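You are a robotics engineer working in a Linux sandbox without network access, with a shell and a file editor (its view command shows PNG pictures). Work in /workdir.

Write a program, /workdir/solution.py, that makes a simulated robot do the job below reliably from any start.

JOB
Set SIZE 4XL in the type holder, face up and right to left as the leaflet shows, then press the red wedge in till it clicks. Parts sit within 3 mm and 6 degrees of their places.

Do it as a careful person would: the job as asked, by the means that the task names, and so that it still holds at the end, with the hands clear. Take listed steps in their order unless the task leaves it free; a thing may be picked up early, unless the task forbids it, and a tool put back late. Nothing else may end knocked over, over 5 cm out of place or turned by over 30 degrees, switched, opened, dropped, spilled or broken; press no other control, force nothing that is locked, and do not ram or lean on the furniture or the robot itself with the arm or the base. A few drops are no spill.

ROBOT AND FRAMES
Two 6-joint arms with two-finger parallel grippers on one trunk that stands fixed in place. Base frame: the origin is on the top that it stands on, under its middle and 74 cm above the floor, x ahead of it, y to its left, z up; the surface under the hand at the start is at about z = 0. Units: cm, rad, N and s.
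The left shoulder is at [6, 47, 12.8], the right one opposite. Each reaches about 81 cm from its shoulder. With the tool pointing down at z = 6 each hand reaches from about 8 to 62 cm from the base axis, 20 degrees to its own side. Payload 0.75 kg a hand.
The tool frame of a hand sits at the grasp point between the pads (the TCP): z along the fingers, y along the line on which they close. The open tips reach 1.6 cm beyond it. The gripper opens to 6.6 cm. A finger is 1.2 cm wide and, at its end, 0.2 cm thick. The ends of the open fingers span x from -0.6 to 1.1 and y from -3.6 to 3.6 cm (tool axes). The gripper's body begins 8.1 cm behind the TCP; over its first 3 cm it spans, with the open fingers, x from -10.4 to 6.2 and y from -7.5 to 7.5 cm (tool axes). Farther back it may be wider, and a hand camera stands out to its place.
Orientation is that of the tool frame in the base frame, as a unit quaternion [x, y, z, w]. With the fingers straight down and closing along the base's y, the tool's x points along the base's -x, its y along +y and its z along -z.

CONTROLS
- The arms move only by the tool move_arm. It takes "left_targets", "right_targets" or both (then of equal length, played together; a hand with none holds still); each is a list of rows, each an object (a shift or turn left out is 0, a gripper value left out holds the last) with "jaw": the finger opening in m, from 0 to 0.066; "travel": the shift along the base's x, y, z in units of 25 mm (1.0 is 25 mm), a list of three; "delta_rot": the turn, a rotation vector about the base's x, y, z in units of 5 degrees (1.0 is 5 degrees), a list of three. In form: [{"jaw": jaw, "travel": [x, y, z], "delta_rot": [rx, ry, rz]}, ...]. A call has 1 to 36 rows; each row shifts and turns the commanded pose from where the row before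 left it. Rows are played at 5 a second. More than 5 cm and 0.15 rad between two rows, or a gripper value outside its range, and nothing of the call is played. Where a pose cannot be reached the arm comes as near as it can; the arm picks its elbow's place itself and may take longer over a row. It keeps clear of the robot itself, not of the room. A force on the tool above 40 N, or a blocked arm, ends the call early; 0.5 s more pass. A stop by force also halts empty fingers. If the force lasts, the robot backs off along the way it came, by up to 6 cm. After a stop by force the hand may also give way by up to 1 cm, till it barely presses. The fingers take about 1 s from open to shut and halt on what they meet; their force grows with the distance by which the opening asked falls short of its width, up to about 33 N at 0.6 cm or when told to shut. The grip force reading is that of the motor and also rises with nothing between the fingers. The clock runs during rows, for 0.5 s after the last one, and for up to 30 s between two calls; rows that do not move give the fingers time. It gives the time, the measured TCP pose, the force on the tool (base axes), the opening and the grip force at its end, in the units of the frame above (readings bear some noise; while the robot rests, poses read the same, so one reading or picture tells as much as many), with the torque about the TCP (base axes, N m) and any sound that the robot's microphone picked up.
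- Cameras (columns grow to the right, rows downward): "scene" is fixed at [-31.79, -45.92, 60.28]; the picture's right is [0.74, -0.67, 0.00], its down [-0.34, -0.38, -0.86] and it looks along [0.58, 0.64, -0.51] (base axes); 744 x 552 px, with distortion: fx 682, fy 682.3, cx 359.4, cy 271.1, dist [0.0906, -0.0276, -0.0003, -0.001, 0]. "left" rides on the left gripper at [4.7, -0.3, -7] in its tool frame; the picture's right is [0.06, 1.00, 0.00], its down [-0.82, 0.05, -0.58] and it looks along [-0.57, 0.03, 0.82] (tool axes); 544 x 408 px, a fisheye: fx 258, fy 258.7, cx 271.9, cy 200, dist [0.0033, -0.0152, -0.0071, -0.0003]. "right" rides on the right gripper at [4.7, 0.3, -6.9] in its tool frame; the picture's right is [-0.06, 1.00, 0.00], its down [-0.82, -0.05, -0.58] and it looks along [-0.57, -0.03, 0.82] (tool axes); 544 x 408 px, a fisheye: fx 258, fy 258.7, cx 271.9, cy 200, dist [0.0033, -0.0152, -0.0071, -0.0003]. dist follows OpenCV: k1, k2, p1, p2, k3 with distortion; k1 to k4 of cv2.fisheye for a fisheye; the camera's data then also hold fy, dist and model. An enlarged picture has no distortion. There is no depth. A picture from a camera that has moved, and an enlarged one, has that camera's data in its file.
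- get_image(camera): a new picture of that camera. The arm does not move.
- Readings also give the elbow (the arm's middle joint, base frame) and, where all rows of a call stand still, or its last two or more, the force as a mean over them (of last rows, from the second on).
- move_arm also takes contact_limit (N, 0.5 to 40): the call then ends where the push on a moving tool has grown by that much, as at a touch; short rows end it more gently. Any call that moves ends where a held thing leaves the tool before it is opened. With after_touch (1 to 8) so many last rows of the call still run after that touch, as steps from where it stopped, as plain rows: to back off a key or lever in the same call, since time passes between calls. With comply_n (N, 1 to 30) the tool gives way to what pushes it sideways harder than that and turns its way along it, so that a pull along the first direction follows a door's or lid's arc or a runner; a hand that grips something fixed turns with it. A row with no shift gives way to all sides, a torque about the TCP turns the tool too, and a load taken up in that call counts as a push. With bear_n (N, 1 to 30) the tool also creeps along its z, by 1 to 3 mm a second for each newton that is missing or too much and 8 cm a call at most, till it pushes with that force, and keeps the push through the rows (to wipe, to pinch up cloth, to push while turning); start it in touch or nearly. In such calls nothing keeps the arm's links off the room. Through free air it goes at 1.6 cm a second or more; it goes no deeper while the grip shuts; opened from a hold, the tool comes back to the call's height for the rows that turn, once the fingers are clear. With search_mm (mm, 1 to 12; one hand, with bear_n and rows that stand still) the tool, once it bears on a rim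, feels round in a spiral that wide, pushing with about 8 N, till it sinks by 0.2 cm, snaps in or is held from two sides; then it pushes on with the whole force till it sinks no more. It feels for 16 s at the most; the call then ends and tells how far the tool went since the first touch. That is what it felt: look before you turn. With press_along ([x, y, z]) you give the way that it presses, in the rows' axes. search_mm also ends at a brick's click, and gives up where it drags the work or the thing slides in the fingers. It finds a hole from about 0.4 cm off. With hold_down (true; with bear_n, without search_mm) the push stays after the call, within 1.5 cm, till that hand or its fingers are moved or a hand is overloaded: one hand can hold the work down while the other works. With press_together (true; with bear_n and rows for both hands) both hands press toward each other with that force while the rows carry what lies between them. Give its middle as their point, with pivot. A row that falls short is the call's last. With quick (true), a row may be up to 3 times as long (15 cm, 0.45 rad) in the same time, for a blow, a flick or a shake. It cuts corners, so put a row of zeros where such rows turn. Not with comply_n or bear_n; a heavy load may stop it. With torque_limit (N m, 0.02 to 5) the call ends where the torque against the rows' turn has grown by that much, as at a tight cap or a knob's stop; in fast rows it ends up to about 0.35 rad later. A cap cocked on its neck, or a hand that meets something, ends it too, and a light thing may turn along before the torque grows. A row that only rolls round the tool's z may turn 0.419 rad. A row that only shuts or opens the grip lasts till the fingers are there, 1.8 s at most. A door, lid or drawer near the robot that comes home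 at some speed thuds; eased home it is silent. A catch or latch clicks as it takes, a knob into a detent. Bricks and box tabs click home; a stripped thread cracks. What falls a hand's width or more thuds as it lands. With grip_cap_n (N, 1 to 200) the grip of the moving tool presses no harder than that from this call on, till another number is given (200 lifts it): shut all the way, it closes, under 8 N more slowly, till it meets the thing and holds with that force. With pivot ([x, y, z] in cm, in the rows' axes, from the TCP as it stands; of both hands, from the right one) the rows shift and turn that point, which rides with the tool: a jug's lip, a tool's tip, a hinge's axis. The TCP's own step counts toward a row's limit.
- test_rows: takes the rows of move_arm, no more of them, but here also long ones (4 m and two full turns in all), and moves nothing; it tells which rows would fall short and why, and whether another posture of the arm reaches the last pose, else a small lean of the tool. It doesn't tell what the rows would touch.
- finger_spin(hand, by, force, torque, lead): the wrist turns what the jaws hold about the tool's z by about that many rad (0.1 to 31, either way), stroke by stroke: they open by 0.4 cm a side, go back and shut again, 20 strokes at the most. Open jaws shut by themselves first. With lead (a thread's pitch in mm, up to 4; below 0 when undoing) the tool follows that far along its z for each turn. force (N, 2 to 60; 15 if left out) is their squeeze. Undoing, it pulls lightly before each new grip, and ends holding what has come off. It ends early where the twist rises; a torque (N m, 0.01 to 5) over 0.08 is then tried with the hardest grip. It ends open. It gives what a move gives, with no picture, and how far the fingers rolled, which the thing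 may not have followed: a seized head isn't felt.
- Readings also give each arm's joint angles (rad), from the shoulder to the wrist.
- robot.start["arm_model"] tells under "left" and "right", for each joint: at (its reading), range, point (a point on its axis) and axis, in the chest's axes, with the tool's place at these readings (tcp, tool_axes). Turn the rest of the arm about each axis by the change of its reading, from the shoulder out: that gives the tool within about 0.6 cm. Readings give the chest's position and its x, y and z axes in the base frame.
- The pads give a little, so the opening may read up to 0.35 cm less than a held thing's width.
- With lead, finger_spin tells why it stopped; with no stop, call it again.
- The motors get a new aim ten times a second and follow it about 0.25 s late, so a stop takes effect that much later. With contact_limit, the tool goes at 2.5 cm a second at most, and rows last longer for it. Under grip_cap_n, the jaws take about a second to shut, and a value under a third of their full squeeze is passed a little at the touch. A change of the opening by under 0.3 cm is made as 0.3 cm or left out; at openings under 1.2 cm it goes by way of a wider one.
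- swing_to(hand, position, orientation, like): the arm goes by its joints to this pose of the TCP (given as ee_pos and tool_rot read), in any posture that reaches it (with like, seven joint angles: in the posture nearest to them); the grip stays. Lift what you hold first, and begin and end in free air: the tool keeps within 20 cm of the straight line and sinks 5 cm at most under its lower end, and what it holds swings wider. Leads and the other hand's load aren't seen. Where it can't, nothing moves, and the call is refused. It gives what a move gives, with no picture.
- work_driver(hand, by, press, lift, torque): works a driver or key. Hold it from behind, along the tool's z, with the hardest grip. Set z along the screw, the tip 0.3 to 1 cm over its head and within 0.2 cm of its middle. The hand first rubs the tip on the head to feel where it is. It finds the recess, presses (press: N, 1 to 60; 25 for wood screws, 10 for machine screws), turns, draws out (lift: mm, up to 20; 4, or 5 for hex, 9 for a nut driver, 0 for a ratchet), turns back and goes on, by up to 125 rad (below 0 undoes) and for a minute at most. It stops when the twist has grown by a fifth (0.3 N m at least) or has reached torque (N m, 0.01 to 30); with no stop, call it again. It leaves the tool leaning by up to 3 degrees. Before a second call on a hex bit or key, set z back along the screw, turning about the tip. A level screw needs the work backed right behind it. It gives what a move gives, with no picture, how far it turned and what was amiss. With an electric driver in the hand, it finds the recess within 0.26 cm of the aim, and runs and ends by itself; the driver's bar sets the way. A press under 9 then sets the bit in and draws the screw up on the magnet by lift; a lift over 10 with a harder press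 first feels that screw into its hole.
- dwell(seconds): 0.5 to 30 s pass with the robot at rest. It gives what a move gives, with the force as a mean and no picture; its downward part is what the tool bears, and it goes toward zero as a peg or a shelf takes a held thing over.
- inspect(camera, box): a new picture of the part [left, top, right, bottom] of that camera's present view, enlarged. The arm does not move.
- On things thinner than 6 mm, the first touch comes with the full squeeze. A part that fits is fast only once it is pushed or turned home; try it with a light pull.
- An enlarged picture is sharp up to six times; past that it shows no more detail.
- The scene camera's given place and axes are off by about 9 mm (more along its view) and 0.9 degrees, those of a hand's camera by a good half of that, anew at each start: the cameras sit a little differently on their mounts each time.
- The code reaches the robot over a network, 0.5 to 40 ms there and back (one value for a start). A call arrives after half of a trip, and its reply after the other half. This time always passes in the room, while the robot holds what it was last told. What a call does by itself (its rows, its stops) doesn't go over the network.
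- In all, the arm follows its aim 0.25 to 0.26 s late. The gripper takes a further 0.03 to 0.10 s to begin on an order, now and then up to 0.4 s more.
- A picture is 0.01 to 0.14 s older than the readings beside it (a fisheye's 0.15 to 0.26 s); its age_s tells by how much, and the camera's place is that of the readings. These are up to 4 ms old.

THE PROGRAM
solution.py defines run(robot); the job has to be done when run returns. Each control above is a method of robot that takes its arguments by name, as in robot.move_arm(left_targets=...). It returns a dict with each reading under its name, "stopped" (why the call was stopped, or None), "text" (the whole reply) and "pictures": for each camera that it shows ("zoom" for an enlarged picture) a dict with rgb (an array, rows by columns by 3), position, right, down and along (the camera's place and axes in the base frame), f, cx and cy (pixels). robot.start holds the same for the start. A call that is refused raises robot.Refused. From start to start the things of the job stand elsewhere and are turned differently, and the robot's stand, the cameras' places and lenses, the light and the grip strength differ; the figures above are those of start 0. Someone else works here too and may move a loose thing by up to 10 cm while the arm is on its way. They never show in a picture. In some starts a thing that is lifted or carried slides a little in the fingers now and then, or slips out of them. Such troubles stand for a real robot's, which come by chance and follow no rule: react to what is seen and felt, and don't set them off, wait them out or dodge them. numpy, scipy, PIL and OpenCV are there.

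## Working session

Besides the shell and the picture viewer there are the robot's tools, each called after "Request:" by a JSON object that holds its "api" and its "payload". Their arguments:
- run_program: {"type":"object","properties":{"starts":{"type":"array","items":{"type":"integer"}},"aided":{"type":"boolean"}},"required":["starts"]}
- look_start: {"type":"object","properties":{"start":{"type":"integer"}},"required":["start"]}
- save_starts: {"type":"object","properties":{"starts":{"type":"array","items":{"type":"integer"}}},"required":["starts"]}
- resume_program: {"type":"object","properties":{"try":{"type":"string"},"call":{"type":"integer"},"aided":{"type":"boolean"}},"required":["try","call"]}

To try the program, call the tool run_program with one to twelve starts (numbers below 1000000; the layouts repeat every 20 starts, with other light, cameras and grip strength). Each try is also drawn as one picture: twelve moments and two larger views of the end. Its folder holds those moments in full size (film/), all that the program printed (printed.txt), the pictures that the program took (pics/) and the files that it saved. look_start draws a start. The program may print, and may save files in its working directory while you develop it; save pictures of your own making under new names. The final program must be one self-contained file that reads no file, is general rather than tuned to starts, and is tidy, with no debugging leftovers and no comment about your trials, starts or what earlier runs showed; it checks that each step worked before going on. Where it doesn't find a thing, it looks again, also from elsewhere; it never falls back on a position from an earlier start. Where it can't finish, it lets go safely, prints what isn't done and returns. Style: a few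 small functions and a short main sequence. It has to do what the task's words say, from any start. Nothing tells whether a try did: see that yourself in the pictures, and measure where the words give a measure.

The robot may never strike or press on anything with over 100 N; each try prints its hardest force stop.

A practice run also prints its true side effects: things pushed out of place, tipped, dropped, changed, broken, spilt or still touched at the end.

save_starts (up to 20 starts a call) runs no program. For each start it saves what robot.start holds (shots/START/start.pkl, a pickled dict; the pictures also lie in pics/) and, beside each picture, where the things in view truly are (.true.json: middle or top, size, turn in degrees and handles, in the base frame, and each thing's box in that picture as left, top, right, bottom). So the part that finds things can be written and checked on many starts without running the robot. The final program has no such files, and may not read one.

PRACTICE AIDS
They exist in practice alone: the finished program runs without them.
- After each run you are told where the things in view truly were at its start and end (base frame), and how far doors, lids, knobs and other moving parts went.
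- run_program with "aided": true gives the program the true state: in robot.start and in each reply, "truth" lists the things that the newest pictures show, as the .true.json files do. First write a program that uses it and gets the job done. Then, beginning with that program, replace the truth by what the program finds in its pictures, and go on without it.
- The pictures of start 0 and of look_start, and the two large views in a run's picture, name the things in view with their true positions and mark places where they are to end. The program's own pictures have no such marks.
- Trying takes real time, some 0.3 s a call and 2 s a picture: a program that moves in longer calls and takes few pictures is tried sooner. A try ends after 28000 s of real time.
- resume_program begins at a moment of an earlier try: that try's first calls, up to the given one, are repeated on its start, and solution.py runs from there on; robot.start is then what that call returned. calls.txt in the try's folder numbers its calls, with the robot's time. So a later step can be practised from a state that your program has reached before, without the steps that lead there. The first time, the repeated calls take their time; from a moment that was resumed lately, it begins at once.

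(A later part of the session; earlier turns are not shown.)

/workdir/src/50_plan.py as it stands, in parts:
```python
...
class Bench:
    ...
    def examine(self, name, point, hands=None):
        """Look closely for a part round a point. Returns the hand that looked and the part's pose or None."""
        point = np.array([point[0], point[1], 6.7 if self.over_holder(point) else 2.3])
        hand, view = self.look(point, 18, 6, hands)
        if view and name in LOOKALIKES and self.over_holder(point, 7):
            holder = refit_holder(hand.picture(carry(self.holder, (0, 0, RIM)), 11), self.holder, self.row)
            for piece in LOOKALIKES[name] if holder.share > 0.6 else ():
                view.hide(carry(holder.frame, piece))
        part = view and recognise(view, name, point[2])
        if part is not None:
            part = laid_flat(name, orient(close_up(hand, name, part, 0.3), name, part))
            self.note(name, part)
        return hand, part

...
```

View /workdir/dev/a.png

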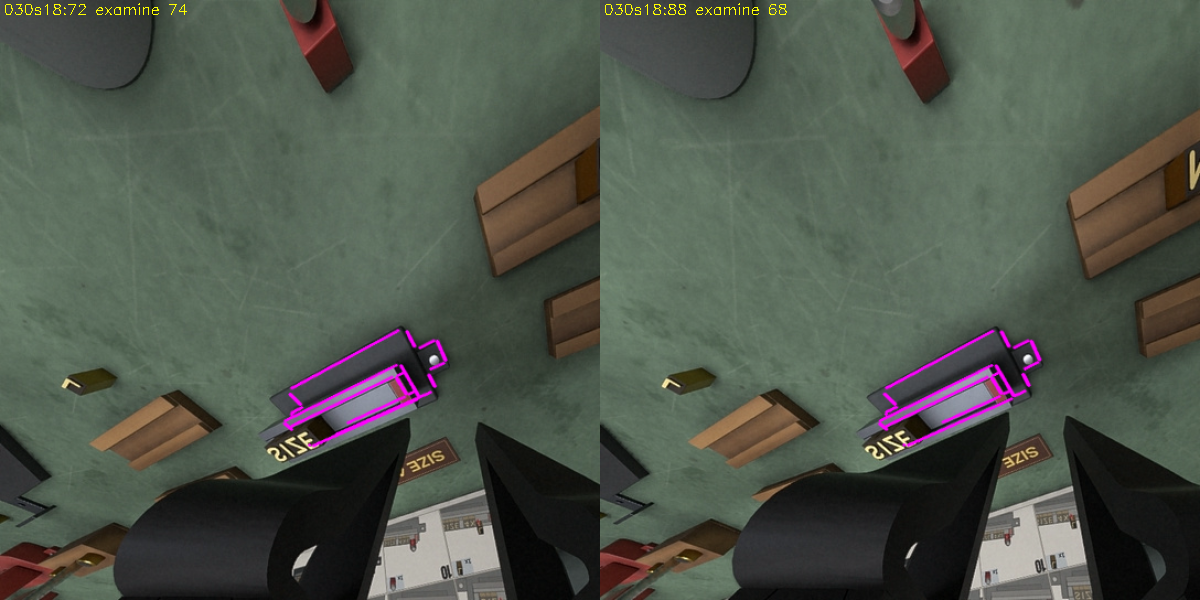

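```bash
cd /workdir; sed -i 's/hand.picture(carry(self.holder, (0, 0, RIM)), 11)/hand.picture(carry(self.holder, (0, 0, RIM)), 8.5)/' src/50_plan.py; bash dev/build.sh
```

```text
(no output)
```

Request:
{"api": "run_program", "payload": {"starts": [2,4,7,9,10,11]}}

```text
start 2: the program ran to its end; ended at 795 s after 496 calls; force stops 0; side effects: none; picture: runs/031_start2/film.png
truly, at the start (base frame, cm): letter s type middle [30.4, -32.7, 1.2], turned -57.0 degrees; letter i type middle [40.0, 11.4, 1.2], turned -140.0 degrees; letter z type middle [29.3, -11.1, 1.2], turned -76.0 degrees; letter e type middle [34.7, 29.2, 1.2], turned -167.0 degrees; blank type middle [33.0, 18.1, 1.0], turned -20.0 degrees; figure four type middle [40.8, -26.5, 2.4], turned -35.0 degrees; letter x type middle [24.0, 25.9, 1.2], turned -164.0 degrees; letter l type middle [18.6, -19.9, 1.2], turned -176.0 degrees; locking wedge middle [17.7, 6.4, 2.0], turned 16.0 degrees; letter m type middle [28.0, 20.5, 2.4], turned -90.0 degrees; type stick middle [28.7, -19.0, 0.9], turned -112.0 degrees; letter t type middle [42.8, -20.1, 2.4], turned -108.0 degrees; type stick middle [28.0, 20.5, 0.9], turned -90.0 degrees; type stick middle [37.5, 20.5, 0.9], turned -90.0 degrees; type stick middle [41.5, -24.1, 0.9], turned -108.0 degrees; sample label middle [44.0, -1.0, 0.1], turned -87.0 degrees
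truly, at the end (base frame, cm): letter s type middle [33.5, -5.9, 5.8], turned -90.0 degrees; letter i type middle [33.5, -4.9, 5.8], turned -90.0 degrees; letter z type middle [33.5, -3.9, 5.8], turned 90.0 degrees; letter e type middle [33.5, -2.7, 5.8], turned -90.0 degrees; blank type middle [33.5, -1.7, 5.6], turned -89.0 degrees; figure four type middle [33.5, -0.6, 5.8], turned -89.0 degrees; letter x type middle [33.5, 0.8, 5.8], turned 91.0 degrees; letter l type middle [33.5, 2.0, 5.8], turned -89.0 degrees; locking wedge middle [33.5, 3.6, 6.6], turned 91.0 degrees; letter m type middle [28.0, 20.5, 2.4], turned -90.0 degrees; type stick middle [28.0, 20.5, 0.9], turned -90.0 degrees; type stick middle [28.7, -19.0, 0.9], turned -112.0 degrees; lower die middle [37.0, -50.3, 3.7], turned -90.0 degrees; type stick middle [37.5, 20.5, 0.9], turned -90.0 degrees; edge guide middle [27.2, -53.0, 1.0], turned 0.0 degrees; press ram middle [37.0, -54.8, 5.8], turned -90.0 degrees
wedge: the slot does not show clearly @748 p141
The row is set and the wedge has clicked. @795 p148

start 4: the program ran to its end; ended at 752 s after 474 calls; force stops 0; side effects: none; picture: runs/031_start4/film.png
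truly, at the start (base frame, cm): letter s type middle [25.7, -27.8, 1.2], turned 9.0 degrees; letter i type middle [28.8, 21.1, 1.2], turned 46.0 degrees; letter z type middle [13.3, -15.4, 1.2], turned -40.0 degrees; letter e type middle [38.3, 30.2, 1.2], turned -28.0 degrees; blank type middle [28.9, 25.7, 1.0], turned 144.0 degrees; figure four type middle [31.5, -20.3, 2.4], turned 97.0 degrees; letter x type middle [16.2, 30.7, 2.4], turned -119.0 degrees; letter l type middle [18.2, -25.1, 1.2], turned 20.0 degrees; locking wedge middle [12.3, 16.1, 2.0], turned -89.0 degrees; type stick middle [32.5, 25.5, 0.9], turned -90.0 degrees; letter t type middle [31.0, -16.2, 2.4], turned -83.0 degrees; letter m type middle [14.2, 27.0, 2.4], turned -119.0 degrees; type leaflet middle [54.0, 6.6, 13.3], turned -87.0 degrees; type stick middle [14.2, 27.0, 0.9], turned -119.0 degrees; sample label middle [39.0, 4.0, 0.1], turned -87.0 degrees; type stick middle [23.0, -17.5, 0.9], turned -90.0 degrees
truly, at the end (base frame, cm): letter s type middle [28.5, -0.9, 5.8], turned -90.0 degrees; letter i type middle [28.5, 0.1, 5.8], turned -90.0 degrees; letter z type middle [28.5, 1.1, 5.8], turned 90.0 degrees; letter e type middle [28.5, 2.3, 5.8], turned -90.0 degrees; blank type middle [28.5, 3.3, 5.6], turned 90.0 degrees; figure four type middle [28.5, 4.5, 5.8], turned -90.0 degrees; letter x type middle [28.5, 5.8, 5.8], turned 90.0 degrees; letter l type middle [28.5, 7.1, 5.8], turned -89.0 degrees; locking wedge middle [28.5, 8.6, 6.6], turned -90.0 degrees; letter m type middle [14.1, 27.1, 2.4], turned -119.0 degrees; type stick middle [14.1, 27.1, 0.9], turned -119.0 degrees; lower die middle [32.0, -45.3, 3.7], turned -90.0 degrees; press ram middle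 [32.0, -49.8, 5.8], turned -90.0 degrees; type stick middle [32.6, 25.4, 0.9], turned -90.0 degrees; type stick middle [23.0, -17.5, 0.9], turned -90.0 degrees; edge guide middle [22.2, -48.0, 1.0], turned 0.0 degrees
blank: the fingers did not get down to it @397 p71
The row is set and the wedge has clicked. @752 p136

start 7: the program ran to its end; ended at 992 s after 617 calls; force stops 0; side effects: none; picture: runs/031_start7/film.png
truly, at the start (base frame, cm): letter s type middle [27.4, -22.1, 1.2], turned -35.0 degrees; letter i type middle [36.8, 21.7, 1.2], turned 27.0 degrees; letter z type middle [17.0, 0.3, 1.2], turned 87.0 degrees; letter e type middle [40.5, 34.8, 1.2], turned -132.0 degrees; blank type middle [33.2, 33.7, 2.2], turned -110.0 degrees; figure four type middle [28.0, -13.5, 1.2], turned -14.0 degrees; letter x type middle [24.3, 41.6, 1.2], turned 118.0 degrees; letter l type middle [19.6, -13.7, 1.2], turned -153.0 degrees; locking wedge middle [11.5, 10.7, 2.0], turned 21.0 degrees; press ram middle [32.0, -44.8, 5.8], turned -90.0 degrees; pivot pin middle [32.0, -49.3, 2.8], turned -90.0 degrees; lower die middle [32.0, -40.3, 3.7], turned -90.0 degrees; parts block middle [32.0, -44.8, 1.8], turned -90.0 degrees; type stick middle [33.2, 33.7, 0.9], turned -110.0 degrees; thumb nut middle [22.0, -50.5, 1.2], turned -90.0 degrees; edge guide middle [22.2, -43.0, 1.0], turned 0.0 degrees
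truly, at the end (base frame, cm): letter s type middle [28.5, 4.1, 5.8], turned -90.0 degrees; letter i type middle [28.5, 5.1, 5.8], turned -90.0 degrees; letter z type middle [28.5, 6.1, 5.8], turned 90.0 degrees; letter e type middle [28.5, 7.2, 5.8], turned -90.0 degrees; blank type middle [28.5, 8.3, 5.6], turned -90.0 degrees; figure four type middle [28.5, 9.4, 5.8], turned -90.0 degrees; letter x type middle [28.5, 10.8, 5.8], turned 90.0 degrees; letter l type middle [28.5, 12.0, 5.8], turned -90.0 degrees; locking wedge middle [28.5, 13.7, 6.6], turned 90.0 degrees; letter m type middle [23.0, 30.5, 2.4], turned -90.0 degrees; type stick middle [23.0, 30.5, 0.9], turned -90.0 degrees; edge guide middle [22.2, -43.0, 1.0], turned 0.0 degrees; type stick middle [33.0, 33.8, 0.9], turned -110.0 degrees; parts block middle [32.0, -44.8, 1.8], turned -90.0 degrees; thumb nut middle [22.0, -50.5, 1.2], turned -90.0 degrees; type stick middle [23.2, -12.0, 0.9], turned -90.0 degrees
Z: it is not where it was @251 p45
L: the fingers did not get down to it @771 p138
The row is set and the wedge has clicked. @992 p176

start 9: the program ran to its end; ended at 765 s after 493 calls; force stops 0; side effects: none; picture: runs/031_start9/film.png
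truly, at the start (base frame, cm): letter s type middle [30.4, -35.8, 1.2], turned 135.0 degrees; letter i type middle [26.5, 7.3, 1.2], turned 85.0 degrees; letter z type middle [13.8, -21.3, 1.2], turned -14.0 degrees; letter e type middle [26.7, 25.9, 1.2], turned -61.0 degrees; blank type middle [23.0, 19.4, 1.0], turned -82.0 degrees; figure four type middle [31.0, -32.5, 1.2], turned -169.0 degrees; letter x type middle [12.4, 22.9, 1.2], turned 32.0 degrees; locking wedge middle [18.1, 4.1, 2.0], turned 51.0 degrees; letter t type middle [27.5, -23.3, 2.4], turned -90.0 degrees; type stick middle [26.3, 16.7, 0.9], turned -98.0 degrees; type leaflet middle [50.1, -7.5, 13.3], turned -91.0 degrees; type stick middle [27.5, -27.5, 0.9], turned -90.0 degrees; letter m type middle [18.0, 15.5, 2.4], turned -90.0 degrees; type stick middle [18.0, 15.5, 0.9], turned -90.0 degrees; sample label middle [34.0, -6.0, 0.1], turned -87.0 degrees; type stick middle [16.2, -32.7, 0.9], turned -114.0 degrees
truly, at the end (base frame, cm): letter s type middle [23.5, -10.9, 5.8], turned -90.0 degrees; letter i type middle [23.5, -9.9, 5.8], turned 90.0 degrees; letter z type middle [23.5, -8.9, 5.8], turned -90.0 degrees; letter e type middle [23.5, -7.8, 5.8], turned -90.0 degrees; blank type middle [23.5, -6.7, 5.6], turned -90.0 degrees; figure four type middle [23.5, -5.6, 5.8], turned -90.0 degrees; letter x type middle [23.5, -4.2, 5.8], turned -90.0 degrees; letter l type middle [23.5, -3.0, 5.8], turned -90.0 degrees; locking wedge middle [23.5, -1.3, 6.6], turned 90.0 degrees; type stick middle [16.4, -32.7, 0.9], turned -113.0 degrees; letter t type middle [27.5, -23.3, 2.4], turned -90.0 degrees; type stick middle [27.5, -27.5, 0.9], turned -90.0 degrees; letter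 m type middle [18.0, 15.5, 2.4], turned -90.0 degrees; type stick middle [26.5, 16.6, 0.9], turned -99.0 degrees; type stick middle [18.0, 15.5, 0.9], turned -90.0 degrees; lower die middle [27.0, -55.3, 3.7], turned -90.0 degrees
blank: the fingers did not get down to it @368 p72
The row is set and the wedge has clicked. @765 p143

start 10: the program ran to its end; ended at 744 s after 450 calls; force stops 0; side effects: none; picture: runs/031_start10/film.png
truly, at the start (base frame, cm): letter s type middle [34.0, -24.2, 2.4], turned -98.0 degrees; letter i type middle [33.5, 15.5, 1.2], turned -14.0 degrees; letter z type middle [8.0, -18.7, 1.2], turned -31.0 degrees; letter e type middle [36.0, 25.8, 1.2], turned 8.0 degrees; blank type middle [34.7, 22.5, 1.0], turned 79.0 degrees; figure four type middle [34.5, -20.1, 2.4], turned 82.0 degrees; letter x type middle [20.6, 33.0, 1.2], turned 138.0 degrees; letter l type middle [9.7, -24.2, 1.2], turned -157.0 degrees; locking wedge middle [15.6, 8.2, 2.0], turned -36.0 degrees; letter t type middle [35.1, -15.9, 2.4], turned -98.0 degrees; type leaflet middle [49.8, -3.1, 13.3], turned -88.0 degrees; type stick middle [34.5, -20.1, 0.9], turned -98.0 degrees; type stick middle [27.5, 20.5, 0.9], turned -90.0 degrees; sample label middle [34.0, -1.0, 0.1], turned -87.0 degrees; letter m type middle [18.0, 20.5, 2.4], turned -90.0 degrees; type stick middle [18.0, 20.5, 0.9], turned -90.0 degrees
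truly, at the end (base frame, cm): letter s type middle [23.5, -5.9, 5.8], turned -90.0 degrees; letter i type middle [23.5, -4.9, 5.8], turned -90.0 degrees; letter z type middle [23.5, -3.9, 5.8], turned -90.0 degrees; letter e type middle [23.5, -2.7, 5.8], turned -90.0 degrees; blank type middle [23.5, -1.7, 5.6], turned -90.0 degrees; figure four type middle [23.5, -0.6, 5.8], turned -90.0 degrees; letter x type middle [23.5, 0.8, 5.8], turned 90.0 degrees; letter l type middle [23.5, 2.0, 5.8], turned -90.0 degrees; locking wedge middle [23.5, 3.7, 6.6], turned -90.0 degrees; letter m type middle [18.0, 20.5, 2.4], turned -90.0 degrees; type stick middle [18.0, -22.5, 0.9], turned -90.0 degrees; type stick middle [18.0, 20.5, 0.9], turned -90.0 degrees; lower die middle [27.0, -50.3, 3.7], turned -90.0 degrees; type stick middle [27.5, 20.5, 0.9], turned -90.0 degrees; press ram middle [27.0, -54.8, 5.8], turned -90.0 degrees; type stick middle [34.5, -20.1, 0.9], turned -98.0 degrees
The row is set and the wedge has clicked. @744 p130

start 11: the program ran to its end; ended at 743 s after 471 calls; force stops 0; side effects: none; picture: runs/031_start11/film.png
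truly, at the start (base frame, cm): letter s type middle [33.4, -30.7, 1.2], turned 143.0 degrees; letter i type middle [33.8, 12.7, 1.2], turned -109.0 degrees; letter z type middle [19.4, -12.4, 1.2], turned 102.0 degrees; letter e type middle [32.8, 28.6, 1.2], turned 9.0 degrees; blank type middle [33.5, 15.8, 1.0], turned 177.0 degrees; figure four type middle [33.8, -24.1, 1.2], turned -67.0 degrees; letter x type middle [30.6, 33.4, 1.2], turned -55.0 degrees; letter l type middle [24.2, -23.2, 1.2], turned -76.0 degrees; locking wedge middle [25.3, 10.1, 2.0], turned -112.0 degrees; letter m type middle [28.0, 20.5, 2.4], turned -90.0 degrees; letter t type middle [37.5, -18.3, 2.4], turned -90.0 degrees; type stick middle [28.0, 20.5, 0.9], turned -90.0 degrees; type stick middle [37.5, 20.5, 0.9], turned -90.0 degrees; type stick middle [28.0, -22.5, 0.9], turned -90.0 degrees; type stick middle [37.5, -22.5, 0.9], turned -90.0 degrees; sample label middle [44.0, -1.0, 0.1], turned -87.0 degrees
truly, at the end (base frame, cm): letter s type middle [33.5, -5.9, 5.8], turned -90.0 degrees; letter i type middle [33.5, -4.9, 5.8], turned -90.0 degrees; letter z type middle [33.5, -3.9, 5.8], turned 90.0 degrees; letter e type middle [33.5, -2.7, 5.8], turned -90.0 degrees; blank type middle [33.5, -1.7, 5.6], turned 90.0 degrees; figure four type middle [33.5, -0.6, 5.8], turned -90.0 degrees; letter x type middle [33.5, 0.8, 5.8], turned -90.0 degrees; letter l type middle [33.5, 2.0, 5.8], turned -90.0 degrees; locking wedge middle [33.5, 3.7, 6.6], turned -90.0 degrees; letter m type middle [28.0, 20.5, 2.4], turned -90.0 degrees; type stick middle [28.0, -22.5, 0.9], turned -90.0 degrees; type stick middle [28.0, 20.5, 0.9], turned -90.0 degrees; type stick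 middle [37.3, -22.4, 0.9], turned -89.0 degrees; letter t type middle [37.3, -18.2, 2.4], turned -90.0 degrees; lower die middle [37.0, -50.3, 3.7], turned -90.0 degrees; type stick middle [37.5, 20.5, 0.9], turned -90.0 degrees
S: it is not where it was @106 p20
The row is set and the wedge has clicked. @743 p140
```

```bash
cd /workdir; ls; wc -l src/*.py; cat src/10_geo.py src/20_hand.py
```

```text
detail.txt
dev
pics
runs
shots
solution.py
src
start0
   72 src/10_geo.py
  194 src/20_hand.py
  150 src/30_view.py
  146 src/40_parts.py
  204 src/45_spot.py
  284 src/50_plan.py
  372 src/60_work.py
 1422 total
"""Sets SIZE 4XL in the type holder and locks it with the red wedge.

Lengths are in cm, angles in rad unless named otherwise; poses are 4 x 4 matrices.
A part's frame sits at the middle of its foot: x is the letter's up, y runs along
the row, z is up. The holder's frame sits on the table under its middle.
The arms read their pose well only relative to nearby poses, so every fine move
is planned from a picture that the same hand has just taken.
"""
import collections
import contextlib
import functools
import itertools
import re

import cv2
import numpy as np
from scipy.spatial.transform import Rotation


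# ---------------------------------------------------------------- geometry

def pose(place=(0, 0, 0), turn=(0, 0, 0)):
    """Pose from a place and a rotation vector or matrix."""
    turn = np.array(turn, float)
    result = np.eye(4)
    result[:3, :3] = turn if turn.ndim == 2 else cv2.Rodrigues(turn)[0]
    result[:3, 3] = place
    return result


def turned(x=0, y=0, z=0):
    """Pure rotation from a rotation vector in degrees."""
    return pose(turn=np.radians([x, y, z]))


def inverse(frame):
    return pose(-frame[:3, :3].T @ frame[:3, 3], frame[:3, :3].T)


def carry(frame, points):
    return np.asarray(points, float) @ frame[:3, :3].T + frame[:3, 3]


def offset(start, end):
    """Shift and rotation vector, in the base's axes, that lead from one pose to another."""
    turn = cv2.Rodrigues(end[:3, :3] @ start[:3, :3].T)[0]
    return np.r_[end[:3, 3] - start[:3, 3], turn.ravel()]


def raised(frame, height):
    return pose((0, 0, height)) @ frame


def tilt(frame):
    """The angle between a frame's z and the vertical, in degrees."""
    return np.degrees(np.arccos(np.clip(frame[2, 2], -1, 1)))


def levelled(frame):
    """A pose with its most upright axis made vertical, unless that leans too far for a thing that rests flat."""
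    steepest = np.argmax(np.abs(frame[2, :3]))
    turn = np.cross(frame[:3, steepest], (0, 0, np.sign(frame[2, steepest])))
    return frame if np.linalg.norm(turn) > 0.17 else pose(frame[:3, 3], pose(turn=turn)[:3, :3] @ frame[:3, :3])


def unit(vectors):
    return vectors / np.linalg.norm(vectors, axis=-1, keepdims=True)


class Trouble(Exception):
    """A step did not work."""


# ---------------------------------------------------------------- the arms

JOINTS = [0, 1, 3, 4, 5, 6]
FRICTION_PLAY = np.array([3, 13, 5, 1, 4, 2]) / 1000    # how far a joint trails its aim
BACK_OFF = np.array([12, 28, 24, 20, 22, 16]) / 1000    # enough to unstick each joint
STILL = {"travel": [0, 0, 0]}
DOWN = turned(y=180)


def camera_pose(picture):
    axes = Rotation.from_matrix(np.transpose([picture["right"], picture["down"], picture["along"]]))
    return pose(picture["position"], axes.as_matrix())


class Arm:
    """The geometry of one arm."""

    def __init__(self, model, chest, sign):
        self.sign = sign
        self.zero = np.array(model["at"])[JOINTS]
        self.limits = np.array(model["range"])[JOINTS]
        self.pivots = np.array(model["point"])[JOINTS] + chest
        self.axes = unit(np.array(model["axis"])[JOINTS])
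        self.zero_tool = pose(model["tcp"] + chest, np.transpose(model["tool_axes"]))

    def forward(self, joints):
        """Tool pose and Jacobian."""
        frame, axes, pivots = np.eye(4), [], []
        for axis, pivot, angle in zip(self.axes, self.pivots, joints - self.zero):
            axes.append(frame[:3, :3] @ axis)
            pivots.append(carry(frame, pivot))
            turn = cv2.Rodrigues(axis * angle)[0]
            frame = frame @ pose(pivot - turn @ pivot, turn)
        frame = frame @ self.zero_tool
        return frame, np.c_[np.cross(axes, frame[:3, 3] - np.array(pivots)), axes].T

    def solve(self, tool, joints):
        """The joint angles nearest to the given ones that give a tool pose, or come closest."""
        for _ in range(25):
            frame, jacobian = self.forward(joints)
            error = offset(frame, tool)
            if np.abs(error).max() < 1e-4:
                break
            step = np.linalg.solve(jacobian.T @ jacobian + 1e-6 * np.eye(6), jacobian.T @ error)
            joints = joints + step / max(1, np.abs(step).max() / 0.5)
        return joints

    def posture(self, tool, spare=1):
        """Elbow-up joint angles for a tool pose, or None if it is out of reach, with room to spare."""
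        wrist = carry(tool, (0, 0, -20)) - self.pivots[1]
        if not 17 + 3 * spare < np.linalg.norm(wrist) < 60.3 - 1.6 * spare:
            return None
        bearing = np.arctan2(wrist[1], wrist[0])
        roll = (np.arctan2(-tool[0, 1], tool[1, 1]) - bearing + np.pi) % (2 * np.pi) - np.pi
        joints = self.solve(tool, np.array([-self.sign * bearing, 0.2, 1.3, 0, 1.6, self.sign * roll]))
        joints[5] = (joints[5] + np.pi) % (2 * np.pi) - np.pi
        inside = np.minimum(joints - self.limits[:, 0], self.limits[:, 1] - joints).min() > 0.02 + 0.18 * spare
        reached = np.abs(offset(self.forward(joints)[0], tool)).max() < 0.01
        return joints if inside and reached and abs(joints[3]) < 1.5 - 0.2 * spare and joints[4] > 0 else None


class Hand:
    """A gripper with its camera and arm. tool is its reading, corrected by the tilt that the camera has seen."""

    def __init__(self, robot, side):
        self.robot, self.side = robot, side
        self.sign = 1 if side == "left" else -1
        self.arm = Arm(robot.start["arm_model"][side], np.array(robot.start["chest position"]), self.sign)
        self.play = np.zeros(6)
        self.skew = np.eye(3)      # from the orientation as read to the true one
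        self.mount = np.eye(4)     # correction of the camera's place, in the tool frame
        self.held = None           # pose of the part that it holds, in the tool frame
        self.clicked = False
        self.read(robot.start)
        self.fisheye = robot.start["pictures"][side]
        self.lens = inverse(self.reading) @ camera_pose(self.fisheye)

    def read(self, reply):
        self.reply = reply
        self.reading = pose(reply[self.side + "_ee_pos"],
                            Rotation.from_quat(reply[self.side + "_tool_rot"]).as_matrix())
        self.width = reply[self.side + "_width"]
        self.clicked |= bool(re.search("heard:.*(snap|click)", reply.get("text", "")))
        self.joints = self.arm.solve(self.reading, np.array(reply[self.side + "_joint angles"])[JOINTS])

    @property
    def tool(self):
        return pose(self.reading[:3, 3], self.skew @ self.reading[:3, :3])

    def as_read(self, tool):
        return pose(tool[:3, 3], self.skew.T @ tool[:3, :3])

    def level(self, frame):
        """Learn the tilt from a thing that has just been seen resting flat on some side. Returns its pose anew."""
        relative = inverse(self.tool) @ frame
        self.skew = pose(turn=offset(frame, levelled(frame))[3:])[:3, :3] @ self.skew
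        return self.tool @ relative

    def ask(self, control, **arguments):
        try:
            return control(**arguments)
        except self.robot.Refused as refusal:
            raise Trouble(refusal) from None

    def play_rows(self, rows, **options):
        self.read(self.ask(self.robot.move_arm, **{self.side + "_targets": rows}, **options))
        if self.reply["stopped"] or options:
            self.play = np.zeros(6)
        if self.reply["stopped"] and "search_mm" not in options:
            raise Trouble(self.reply["stopped"])

    def follow(self, path):
        """Play a list of joint angles, with each joint's aim led by its friction."""
        joints = self.joints
        aim, rows = self.arm.forward(joints + self.play)[0], []
        for goal in path:
            self.play = np.clip(self.play + 4 * (goal - joints), -FRICTION_PLAY, FRICTION_PLAY)
            joints, last, aim = goal, aim, self.arm.forward(goal + self.play)[0]
            step = offset(last, aim)
            parts = int(max(np.linalg.norm(step[:3]) / 4.5, np.linalg.norm(step[3:]) / 0.14)) + 1
            rows += parts * [{"travel": list(step[:3] / 2.5 / parts), "delta_rot": list(np.degrees(step[3:]) / 5 / parts)}]
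        rows.append(STILL)
        for first in range(0, len(rows), 36):
            self.play_rows(rows[first:first + 36])

    def move(self, tool, pace=2.5):
        """Move the TCP along a straight line, by about pace per row."""
        tool = self.as_read(tool)
        near = np.linalg.norm(offset(self.reading, tool) / [10, 10, 10, .3, .3, .3]) < 1
        goal = self.arm.solve(tool, self.joints) if near else self.arm.posture(tool, spare=0)
        if goal is None:
            raise Trouble("a pose is out of reach")
        shift = tool[:3, 3] - self.reading[:3, 3]
        count = int(max(np.linalg.norm(shift) / pace, np.abs(goal - self.joints)[3:].sum() / 0.1)) + 1
        path = []
        for share in np.arange(1, count + 1) / count:
            joints = self.joints + share * (goal - self.joints)
            turn = self.arm.forward(joints)[0][:3, :3]
            path.append(self.arm.solve(pose(self.reading[:3, 3] + share * shift, turn), joints))
        self.follow(path)

    def shift(self, by, pace=2.5):
        self.move(pose(by) @ self.tool, pace)

    def settle(self, tool, within, tries=8):
        """Come to rest within the given distances (tool axes) of a pose in free air.

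        Joints stick, so each try backs all of them off and comes in the same way,
        from above, with the aim corrected by the last miss.
        """
        jacobian = self.arm.forward(self.joints)[1]
        up = np.sign(np.linalg.solve(jacobian, [0, 0, 1, 0, 0, 0]))
        against = -np.sign(jacobian[:2, 0] @ jacobian[:2, 3])
        back = BACK_OFF * [1, up[1], up[2], against, up[4], 1]
        for attempt in range(tries):
            miss = offset(self.reading, self.as_read(tool))
            miss[3:] *= np.abs(miss[3:]) > 0.008
            if attempt and (np.abs(miss[:3] @ tool[:3, :3]) < within).all() and np.abs(miss[3:]).max() < 0.02:
                return
            miss *= 1 if attempt < 2 else 0.75
            aim = pose(self.reading[:3, 3] + miss[:3], pose(turn=miss[3:])[:3, :3] @ self.reading[:3, :3])
            goal = self.arm.solve(aim, self.joints)
            self.follow([(self.joints + goal + back) / 2] + [goal + back * share for share in (1, 1, .75, .5, .25, 0)])

    def jaw(self, width):
        self.play_rows([{"jaw": width / 100}, STILL])

    def bear_down(self, force):
        """Creep down till the tool bears on something with about that force."""
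        for _ in range(10):
            height = self.reading[2, 3]
            self.play_rows([STILL] * 13, bear_n=force, press_along=[0, 0, -1])
            if "out of reach" in self.reply["text"]:
                raise Trouble("the arm can't go any lower here")
            if height - self.reading[2, 3] < 0.25:
                return

    def feel_for_hole(self):
        self.play_rows([STILL] * 10, bear_n=5, press_along=[0, 0, -1], search_mm=4)

    def picture(self, point, radius):
        """An enlarged view of a ball round a point."""
        camera = self.tool @ self.mount @ self.lens
        x, y, z = carry(inverse(camera), point)
        aside, f = np.hypot(x, y) + 1e-9, self.fisheye["f"]
        half = np.clip(f * np.arctan2(radius, np.hypot(aside, z)), 40, 170)
        middle = f * np.arctan2(aside, z) * np.array([x, y]) / aside + [self.fisheye["cx"], self.fisheye["cy"]]
        middle = np.clip(middle, half, np.array(self.fisheye["rgb"].shape[1::-1]) - half)
        frame = [int(edge) for edge in (*middle - half, *middle + half)]
        view = View(self.ask(self.robot.inspect, camera=self.side, box=frame)["pictures"]["zoom"], camera)
        for side in (1, -1):
            view.hide(carry(self.tool, finger_corners(side, self.width, 5)))
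        return view
```

```bash
cd /workdir; cat src/30_view.py src/40_parts.py
```

```text
# ---------------------------------------------------------------- pictures

Match = collections.namedtuple("Match", "frame share merit")    # share: of the edges that agree with the picture


class View:
    """An enlarged picture with its camera, and a mask of what is hidden in it."""

    def __init__(self, picture, camera):
        self.rgb, self.f = picture["rgb"], picture["f"]
        self.centre = np.array([picture["cx"], picture["cy"]])
        self.camera, self.eye = camera, camera[:3, 3]
        self.logs = cv2.GaussianBlur(np.log(self.rgb.astype(np.float32) + 20), (0, 0), 0.8)
        self.shown = np.ones(self.rgb.shape[:2], np.float32)

    def pixels(self, points):
        local = (points - self.eye) @ self.camera[:3, :3]
        return local[..., :2] / np.maximum(local[..., 2:], 0.5) * self.f + self.centre

    def hide(self, corners):
        """Mask what a convex body covers."""
        hull = cv2.convexHull(self.pixels(corners).astype(np.int32))
        cv2.fillConvexPoly(self.shown, hull, 0)
        cv2.polylines(self.shown, [hull], True, 0, 7)

    def shows(self, points):
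        return sample(self.shown, self.pixels(points)[None])[0] > 0.99


def sample(image, pixels):
    return cv2.remap(image, pixels.astype(np.float32), None, cv2.INTER_LINEAR)


def along_lines(lines, gap):
    """Points on straight edges, each with its edge's direction, as an n x 2 x 3 array."""
    edges = []
    for start, end in np.array(lines, float):
        count = max(3, int(np.linalg.norm(end - start) / gap))
        edges += [(start + share * (end - start), unit(end - start)) for share in np.linspace(0, 1, count + 2)[1:-1]]
    return np.array(edges)


def cross_sections(view, frame, edges, span):
    """For each edge point: its pixel, its normal, the contrast along that normal and whether it shows."""
    points = carry(frame, edges[:, 0])
    pixels = view.pixels(points)
    tangents = unit(view.pixels(carry(frame, edges[:, 0] + 0.01 * edges[:, 1])) - pixels)
    normals = tangents[:, ::-1] * [1, -1]
    line = pixels[:, None] + normals[:, None] * np.arange(-span - 1, span + 2)[:, None]
    colours = sum(sample(view.logs, line + tangents[:, None] * aside) for aside in (-3, -1.5, 0, 1.5, 3)) / 5
    contrast = np.linalg.norm(colours[:, 2:] - colours[:, :-2], axis=2)
    usable = sample(view.shown, line) > 0.99
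    return pixels, normals, contrast * (usable[:, 2:] & usable[:, :-2]), usable[:, span + 1]


def nearest_edges(view, frame, edges, span):
    """The picture's edge next to each edge point: its pixel, its normal and a weight."""
    pixels, normals, contrast, shown = cross_sections(view, frame, edges, span + 1)
    before, here, after = contrast[:, :-2], contrast[:, 1:-1], contrast[:, 2:]
    peaks = here * (here >= before) * (here >= after) * (before * after > 0)
    steps = np.arange(-span, span + 1)
    best = np.argmax(np.minimum(peaks, 0.25) * np.exp(-(steps / span) ** 2), axis=1)
    low, peak, high = (values[np.arange(len(best)), best] for values in (before, peaks, after))
    distance = steps[best] + np.clip(0.5 * (low - high) / np.minimum(low - 2 * peak + high, -1e-6), -0.5, 0.5)
    return pixels + normals * distance[:, None], normals, np.clip((peak - 0.03) / 0.12, 0, 1) * shown, shown


def fit(view, frame, edges, doubt, spans=(8, 6, 4, 3, 2)):
    """Refine a pose so that its edges lie on the picture's.

    doubt is how far the pose may be off, along and about its own axes.
    """
    frame = pose(frame[:3, 3], Rotation.from_matrix(frame[:3, :3]).as_matrix())
    change, stiffness = np.zeros(6), np.diag(4 / np.square(doubt))
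    for span in spans:
        found, normals, weights, shown = nearest_edges(view, frame @ pose(change[:3], change[3:]), edges, span)

        def misses(trial):
            points = carry(frame @ pose(trial[:3], trial[3:]), edges[:, 0])
            return ((view.pixels(points) - found) * normals).sum(axis=1)

        for _ in range(3):
            miss = misses(change)
            slopes = np.array([(misses(change + 1e-4 * step) - miss) / 1e-4 for step in np.eye(6)])
            weighted = slopes * weights / (1 + (miss / (0.3 * span)) ** 2)
            change = change - np.linalg.solve(weighted @ slopes.T + stiffness, weighted @ miss + stiffness @ change)
    agree, count = weights @ (np.abs(misses(change)) < 1.2), max(shown.sum(), len(edges) / 4)
    return Match(frame @ pose(change[:3], change[3:]), agree / count, agree - count / 2)


def slide(view, frame, edges, reach):
    """Shift a pose across the view, by up to reach (one, or one each way), to where its edges meet most contrast."""
    pixel = np.median((carry(frame, edges[:, 0]) - view.eye) @ view.camera[:3, 2]) / view.f
    step = int(np.clip(np.max(reach) / pixel / 12, 2, 4))
    right, down = np.clip(np.broadcast_to(reach, 2) / pixel / step, 0, 40).astype(int)
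    span = int(step * np.hypot(right, down)) + 1
    _, normals, contrast, _ = cross_sections(view, frame, edges, span)
    contrast = cv2.dilate(np.minimum(contrast, 0.2), np.ones((1, 2 * step - 1)))
    shifts = step * np.mgrid[-right:right + 1, -down:down + 1].reshape(2, -1).T
    scores = contrast[np.arange(len(edges)), np.rint(shifts @ normals.T).astype(int) + span].mean(axis=1)
    return pose(view.camera[:3, :2] @ shifts[np.argmax(scores)] * pixel) @ frame, scores.max()


def best_of(*matches):
    return max(matches, key=lambda match: match.merit)


def register(view, guesses, outline, doubt, reach):
    """The best fit from several poses that are up to reach off. outline gives the edges seen from an eye."""
    def edges(frame):
        return outline(carry(inverse(frame), view.eye))

    slid = sorted((slide(view, guess, edges(guess), reach) for guess in guesses), key=lambda result: -result[1])
    return best_of(*(fit(view, frame, edges(frame), doubt) for frame, _ in slid[:6]))


def in_depth(view, frame, point, reach, step):
    """Copies of a pose, moved by up to reach along the line of sight to one of its points."""
    sight, count = unit(carry(frame, point) - view.eye), int(reach / step)
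    return [pose(sight * step * index) @ frame for index in range(-count, count + 1)]


# ---------------------------------------------------------------- the fingers

TIP = 1.6    # from the TCP to the fingertips


def finger_corners(side, width, length):
    """Corners of the last part of a finger in the tool frame: four at the tip, four farther back."""
    inner = width / 2 - 0.01
    tip = np.array([(0.5, inner, TIP), (-0.5, inner, TIP), (0.5, inner + 0.155, TIP), (-0.5, inner + 0.155, TIP)])
    flare = np.array([(0.194, 0.092, -1), (-0.335, 0.092, -1), (0.194, 0.459, -1), (-0.335, 0.459, -1)])
    return np.r_[tip, tip + length * flare] * [1, side, 1]


def calibrate(hand):
    """Find from the fingertips where the hand's camera really sits."""
    hand.jaw(4)
    hand.mount = np.eye(4)
    view = hand.picture(carry(hand.tool, (0, 0, TIP)), 3.2)
    view.shown[:] = 1
    view.logs = np.minimum(view.logs, np.percentile(view.logs, 3, axis=(0, 1)).astype(np.float32) + 0.7)
    fingers = [finger_corners(side, hand.width, 1.5) for side in (1, -1)]
    edges = along_lines([finger[pair] for finger in fingers for pair in ([0, 1], [0, 2], [1, 5], [2, 6])], 0.08)
    match = register(view, in_depth(view, hand.tool, (0, 0, TIP), 2.5, 0.15), lambda eye: edges,
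                     [1, 1, 1, .005, .005, .005], 1.5)
    hand.mount = inverse(match.frame) @ hand.tool
    return match.share


# ---------------------------------------------------------------- the parts and the holder

ROW = ["S", "I", "Z", "E", "blank", "4", "X", "L", "wedge"]    # from the holder's right end
WIDTH = {"S": 1.22, "I": 0.8, "Z": 1.18, "E": 1.11, "blank": 0.94, "4": 1.31, "X": 1.37, "L": 1.1,
         "wedge": 1.8, "T": 1.43, "M": 1.6}
DEPTH, FACE, STROKE = 1.8, 2.3, 0.118
SHOULDER = {name: 2.08 for name in WIDTH} | {"blank": 2.04, "wedge": 2.35}
GLYPHS = {    # middle lines of the strokes, as (y, x)
    "S": [[(.37, .42), (.27, .54), (.02, .61), (-.22, .55), (-.32, .42), (-.28, .23), (-.15, .07), (.22, -.06),
           (.37, -.3), (.29, -.5), (0, -.57), (-.29, -.52), (-.39, -.37)]],
    "I": [[(0, -.575), (0, .575)]],
    "Z": [[(-.365, .58), (.365, .58), (-.365, -.58), (.365, -.58)]],
    "E": [[(.33, .58), (-.335, .58), (-.335, -.58), (.33, -.58)], [(-.335, .02), (.225, .02)]],
    "4": [[(.215, -.575), (.215, .575), (-.415, -.255), (.435, -.255)]],
    "X": [[(-.46, -.575), (.46, .575)], [(-.46, .575), (.46, -.575)]],
    "L": [[(-.315, .58), (-.315, -.58), (.345, -.58)]],
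    "T": [[(-.485, .575), (.485, .575)], [(0, .575), (0, -.58)]],
    "M": [[(-.57, -.58), (-.57, .58), (0, -.24), (.57, .58), (.57, -.58)]],
}
EITHER_WAY = ("I", "Z", "X", "blank", "wedge")    # the same after half a turn
RESTS = [np.eye(4), turned(x=90), turned(x=-90), turned(y=90), turned(y=-90), turned(x=180)]
FLOOR, RIM, SLOT_END = 4.6, 5.4, 5.61
KNOB = 4.05    # height of the wedge


def seat(name):
    """A part's place in the holder's frame."""
    before = sum(WIDTH[part] + 0.02 for part in ROW[:ROW.index(name)]) + (0.23 if name == "wedge" else 0.02)
    return pose((0, before + WIDTH[name] / 2 - SLOT_END, FLOOR))


def box(low, high):
    return np.array(list(itertools.product(*zip(low, high))), float)


def corners(name):
    """Corners of a box round a part."""
    height = {"blank": SHOULDER["blank"], "wedge": KNOB}.get(name, FACE)
    return box((-DEPTH / 2, -WIDTH[name] / 2, 0), (DEPTH / 2, WIDTH[name] / 2, height))


def half_height(name, frame):
    """Half the height of a part's body as it stands or lies."""
    return np.abs(frame[2, :3]) @ (DEPTH, WIDTH[name], SHOULDER[name]) / 2


def middle(name):
    return np.array([0, 0, SHOULDER[name] / 2])


def swivelled(name, frame, **turn):
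    """A part's pose after a turn about its middle."""
    return frame @ pose(middle(name)) @ turned(**turn) @ pose(-middle(name))


def laid_flat(name, frame):
    """A part's pose, levelled about its middle."""
    return levelled(frame @ pose(middle(name))) @ pose(-middle(name))


def circle(radius, height):
    angles = np.linspace(0, 2 * np.pi, 25)
    return np.c_[radius * np.cos(angles), radius * np.sin(angles), np.full(25, height)]


@functools.cache
def glyph_picture(name):
    """A type's face at 200 pixels a cm, with x down the rows and y along the columns."""
    picture = np.zeros((400, 400), np.uint8)
    for stroke in GLYPHS[name]:
        cv2.polylines(picture, [np.rint(np.array(stroke) * 200 + 200).astype(np.int32)], False, 1, int(STROKE * 400))
    return picture


@functools.cache
def glyph_edges(name):
    edges = []
    for contour in cv2.findContours(glyph_picture(name), cv2.RETR_LIST, cv2.CHAIN_APPROX_NONE)[0]:
        points = np.c_[(contour[:, 0, ::-1] - 200) / 200, np.full(len(contour), FACE)]
        edges.append(np.stack([points, unit(np.roll(points, -6, 0) - np.roll(points, 6, 0))], axis=1)[::16])
    return np.concatenate(edges)


def behind(eye, points, low, high):
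    """Which points a box hides from an eye."""
    with np.errstate(divide="ignore"):
        near, far = np.sort([(low - eye) / (points - eye), (high - eye) / (points - eye)], axis=0)
    return (near.max(axis=1) < np.minimum(far.min(axis=1), 0.99)) & (far.min(axis=1) > 0)


def part_outline(name, eye):
    """The edges of a part that show from an eye in its frame."""
    half, top = WIDTH[name] / 2, SHOULDER[name]
    right = [(0.79, 0), (half, 0.6), (half, top)] if name == "wedge" else [(half, 0), (half, top)]
    section = np.array([(0, y, z) for y, z in right] + [(0, -y, z) for y, z in right[::-1]])
    following = np.roll(section, -1, axis=0)
    facing = (unit(np.cross(following - section, (1, 0, 0))) * unit(eye - section)).sum(axis=1)
    ends, lines = np.array([(DEPTH / 2, 0, 0), (-DEPTH / 2, 0, 0)]), []
    sight = unit(eye - (0, 0, FACE))
    face_shows = name in GLYPHS and sight[2] > 0.2
    for index, (start, end) in enumerate(zip(section, following)):
        candidates = [(start + ends, facing[index], facing[index - 1])]
        candidates += [([start + side, end + side], facing[index], unit(side) @ unit(eye - side)) for side in ends]
        for line, first, second in candidates:
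            under_glyph = face_shows and line[0][2] == line[1][2] == top and min(first, second) < -0.12
            faint = line[0][2] == line[1][2] == 0.6 and min(first, second) > 0.05
            if max(first, second) > 0.05 and not under_glyph and not faint:
                lines.append(line)
    if name in GLYPHS and abs(sight[2]) <= 0.2:    # the raised letter, seen edge on
        across = np.array([0.6, 0, 0] if abs(sight[1]) > abs(sight[0]) else [0, half - 0.25, 0])
        outermost = (0, 0, FACE) - np.sign(sight[2]) * np.sign(sight) * (across == 0) * (0.6, half - 0.3, 0)
        lines.append([outermost - across, outermost + across])
    edges = along_lines(lines, 0.1)
    apparent = np.linalg.norm(np.cross(edges[:, 1], unit(eye - edges[:, 0])), axis=1)
    edges = edges[np.diff(np.floor(np.cumsum(apparent)), prepend=0) > 0]    # evenly spaced in the picture
    if face_shows:
        edges = np.r_[edges, glyph_edges(name)]
    if name == "wedge":
        edges = edges[~behind(eye, edges[:, 0], (-.72, -.72, 2.85), (.72, .72, KNOB))]
        rings = circle(0.62, KNOB), circle(0.77, KNOB - 0.15)
        edges = np.r_[edges, along_lines([ring[k:k + 2] for ring in rings for k in range(24)], 1)[::2]]
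    return edges


def holder_outline(eye, row=()):
    """The edges of the holder that show from an eye in its frame, past the parts in it."""
    def lengthwise(x, start, end, z):
        return [((side * x, start, z), (side * x, end, z)) for side in (1, -1)]

    def across(y, start, end, z):
        return [((side * start, y, z), (side * end, y, z)) for side in (1, -1)]

    edges = np.r_[
        along_lines(lengthwise(1.728, -6.5, 6.5, RIM) + lengthwise(1.022, -6.5, 5.6, RIM)
                    + lengthwise(0.942, 5.75, 6.55, RIM + .02) + lengthwise(3.44, -7, 7, .82)
                    + lengthwise(1.19, 7.7, 9.7, .54) + lengthwise(1.19, -9.7, -7.7, .54), 0.25),
        along_lines(across(-6.6, 0, 1.6, RIM) + across(6.6, 0, 1.6, RIM) + across(-5.69, 0, .9, RIM)
                    + across(5.696, 0, .9, RIM + .02) + across(7.52, 1.5, 3.1, .82) + across(-7.52, 1.5, 3.1, .82)
                    + across(9.77, 0, 1.1, .54) + across(-9.77, 0, 1.1, .54), 0.1)]
    edges = edges[~behind(eye, edges[:, 0], (-1.65, -6.55, 3.6), (1.65, 6.55, RIM - .05))]
    for name, place in zip(ROW, row):
        body = carry(place, corners(name) * (1.08, 1.08, 0.93))
        edges = edges[~behind(eye, edges[:, 0], body.min(axis=0), body.max(axis=0))]
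    return edges
```

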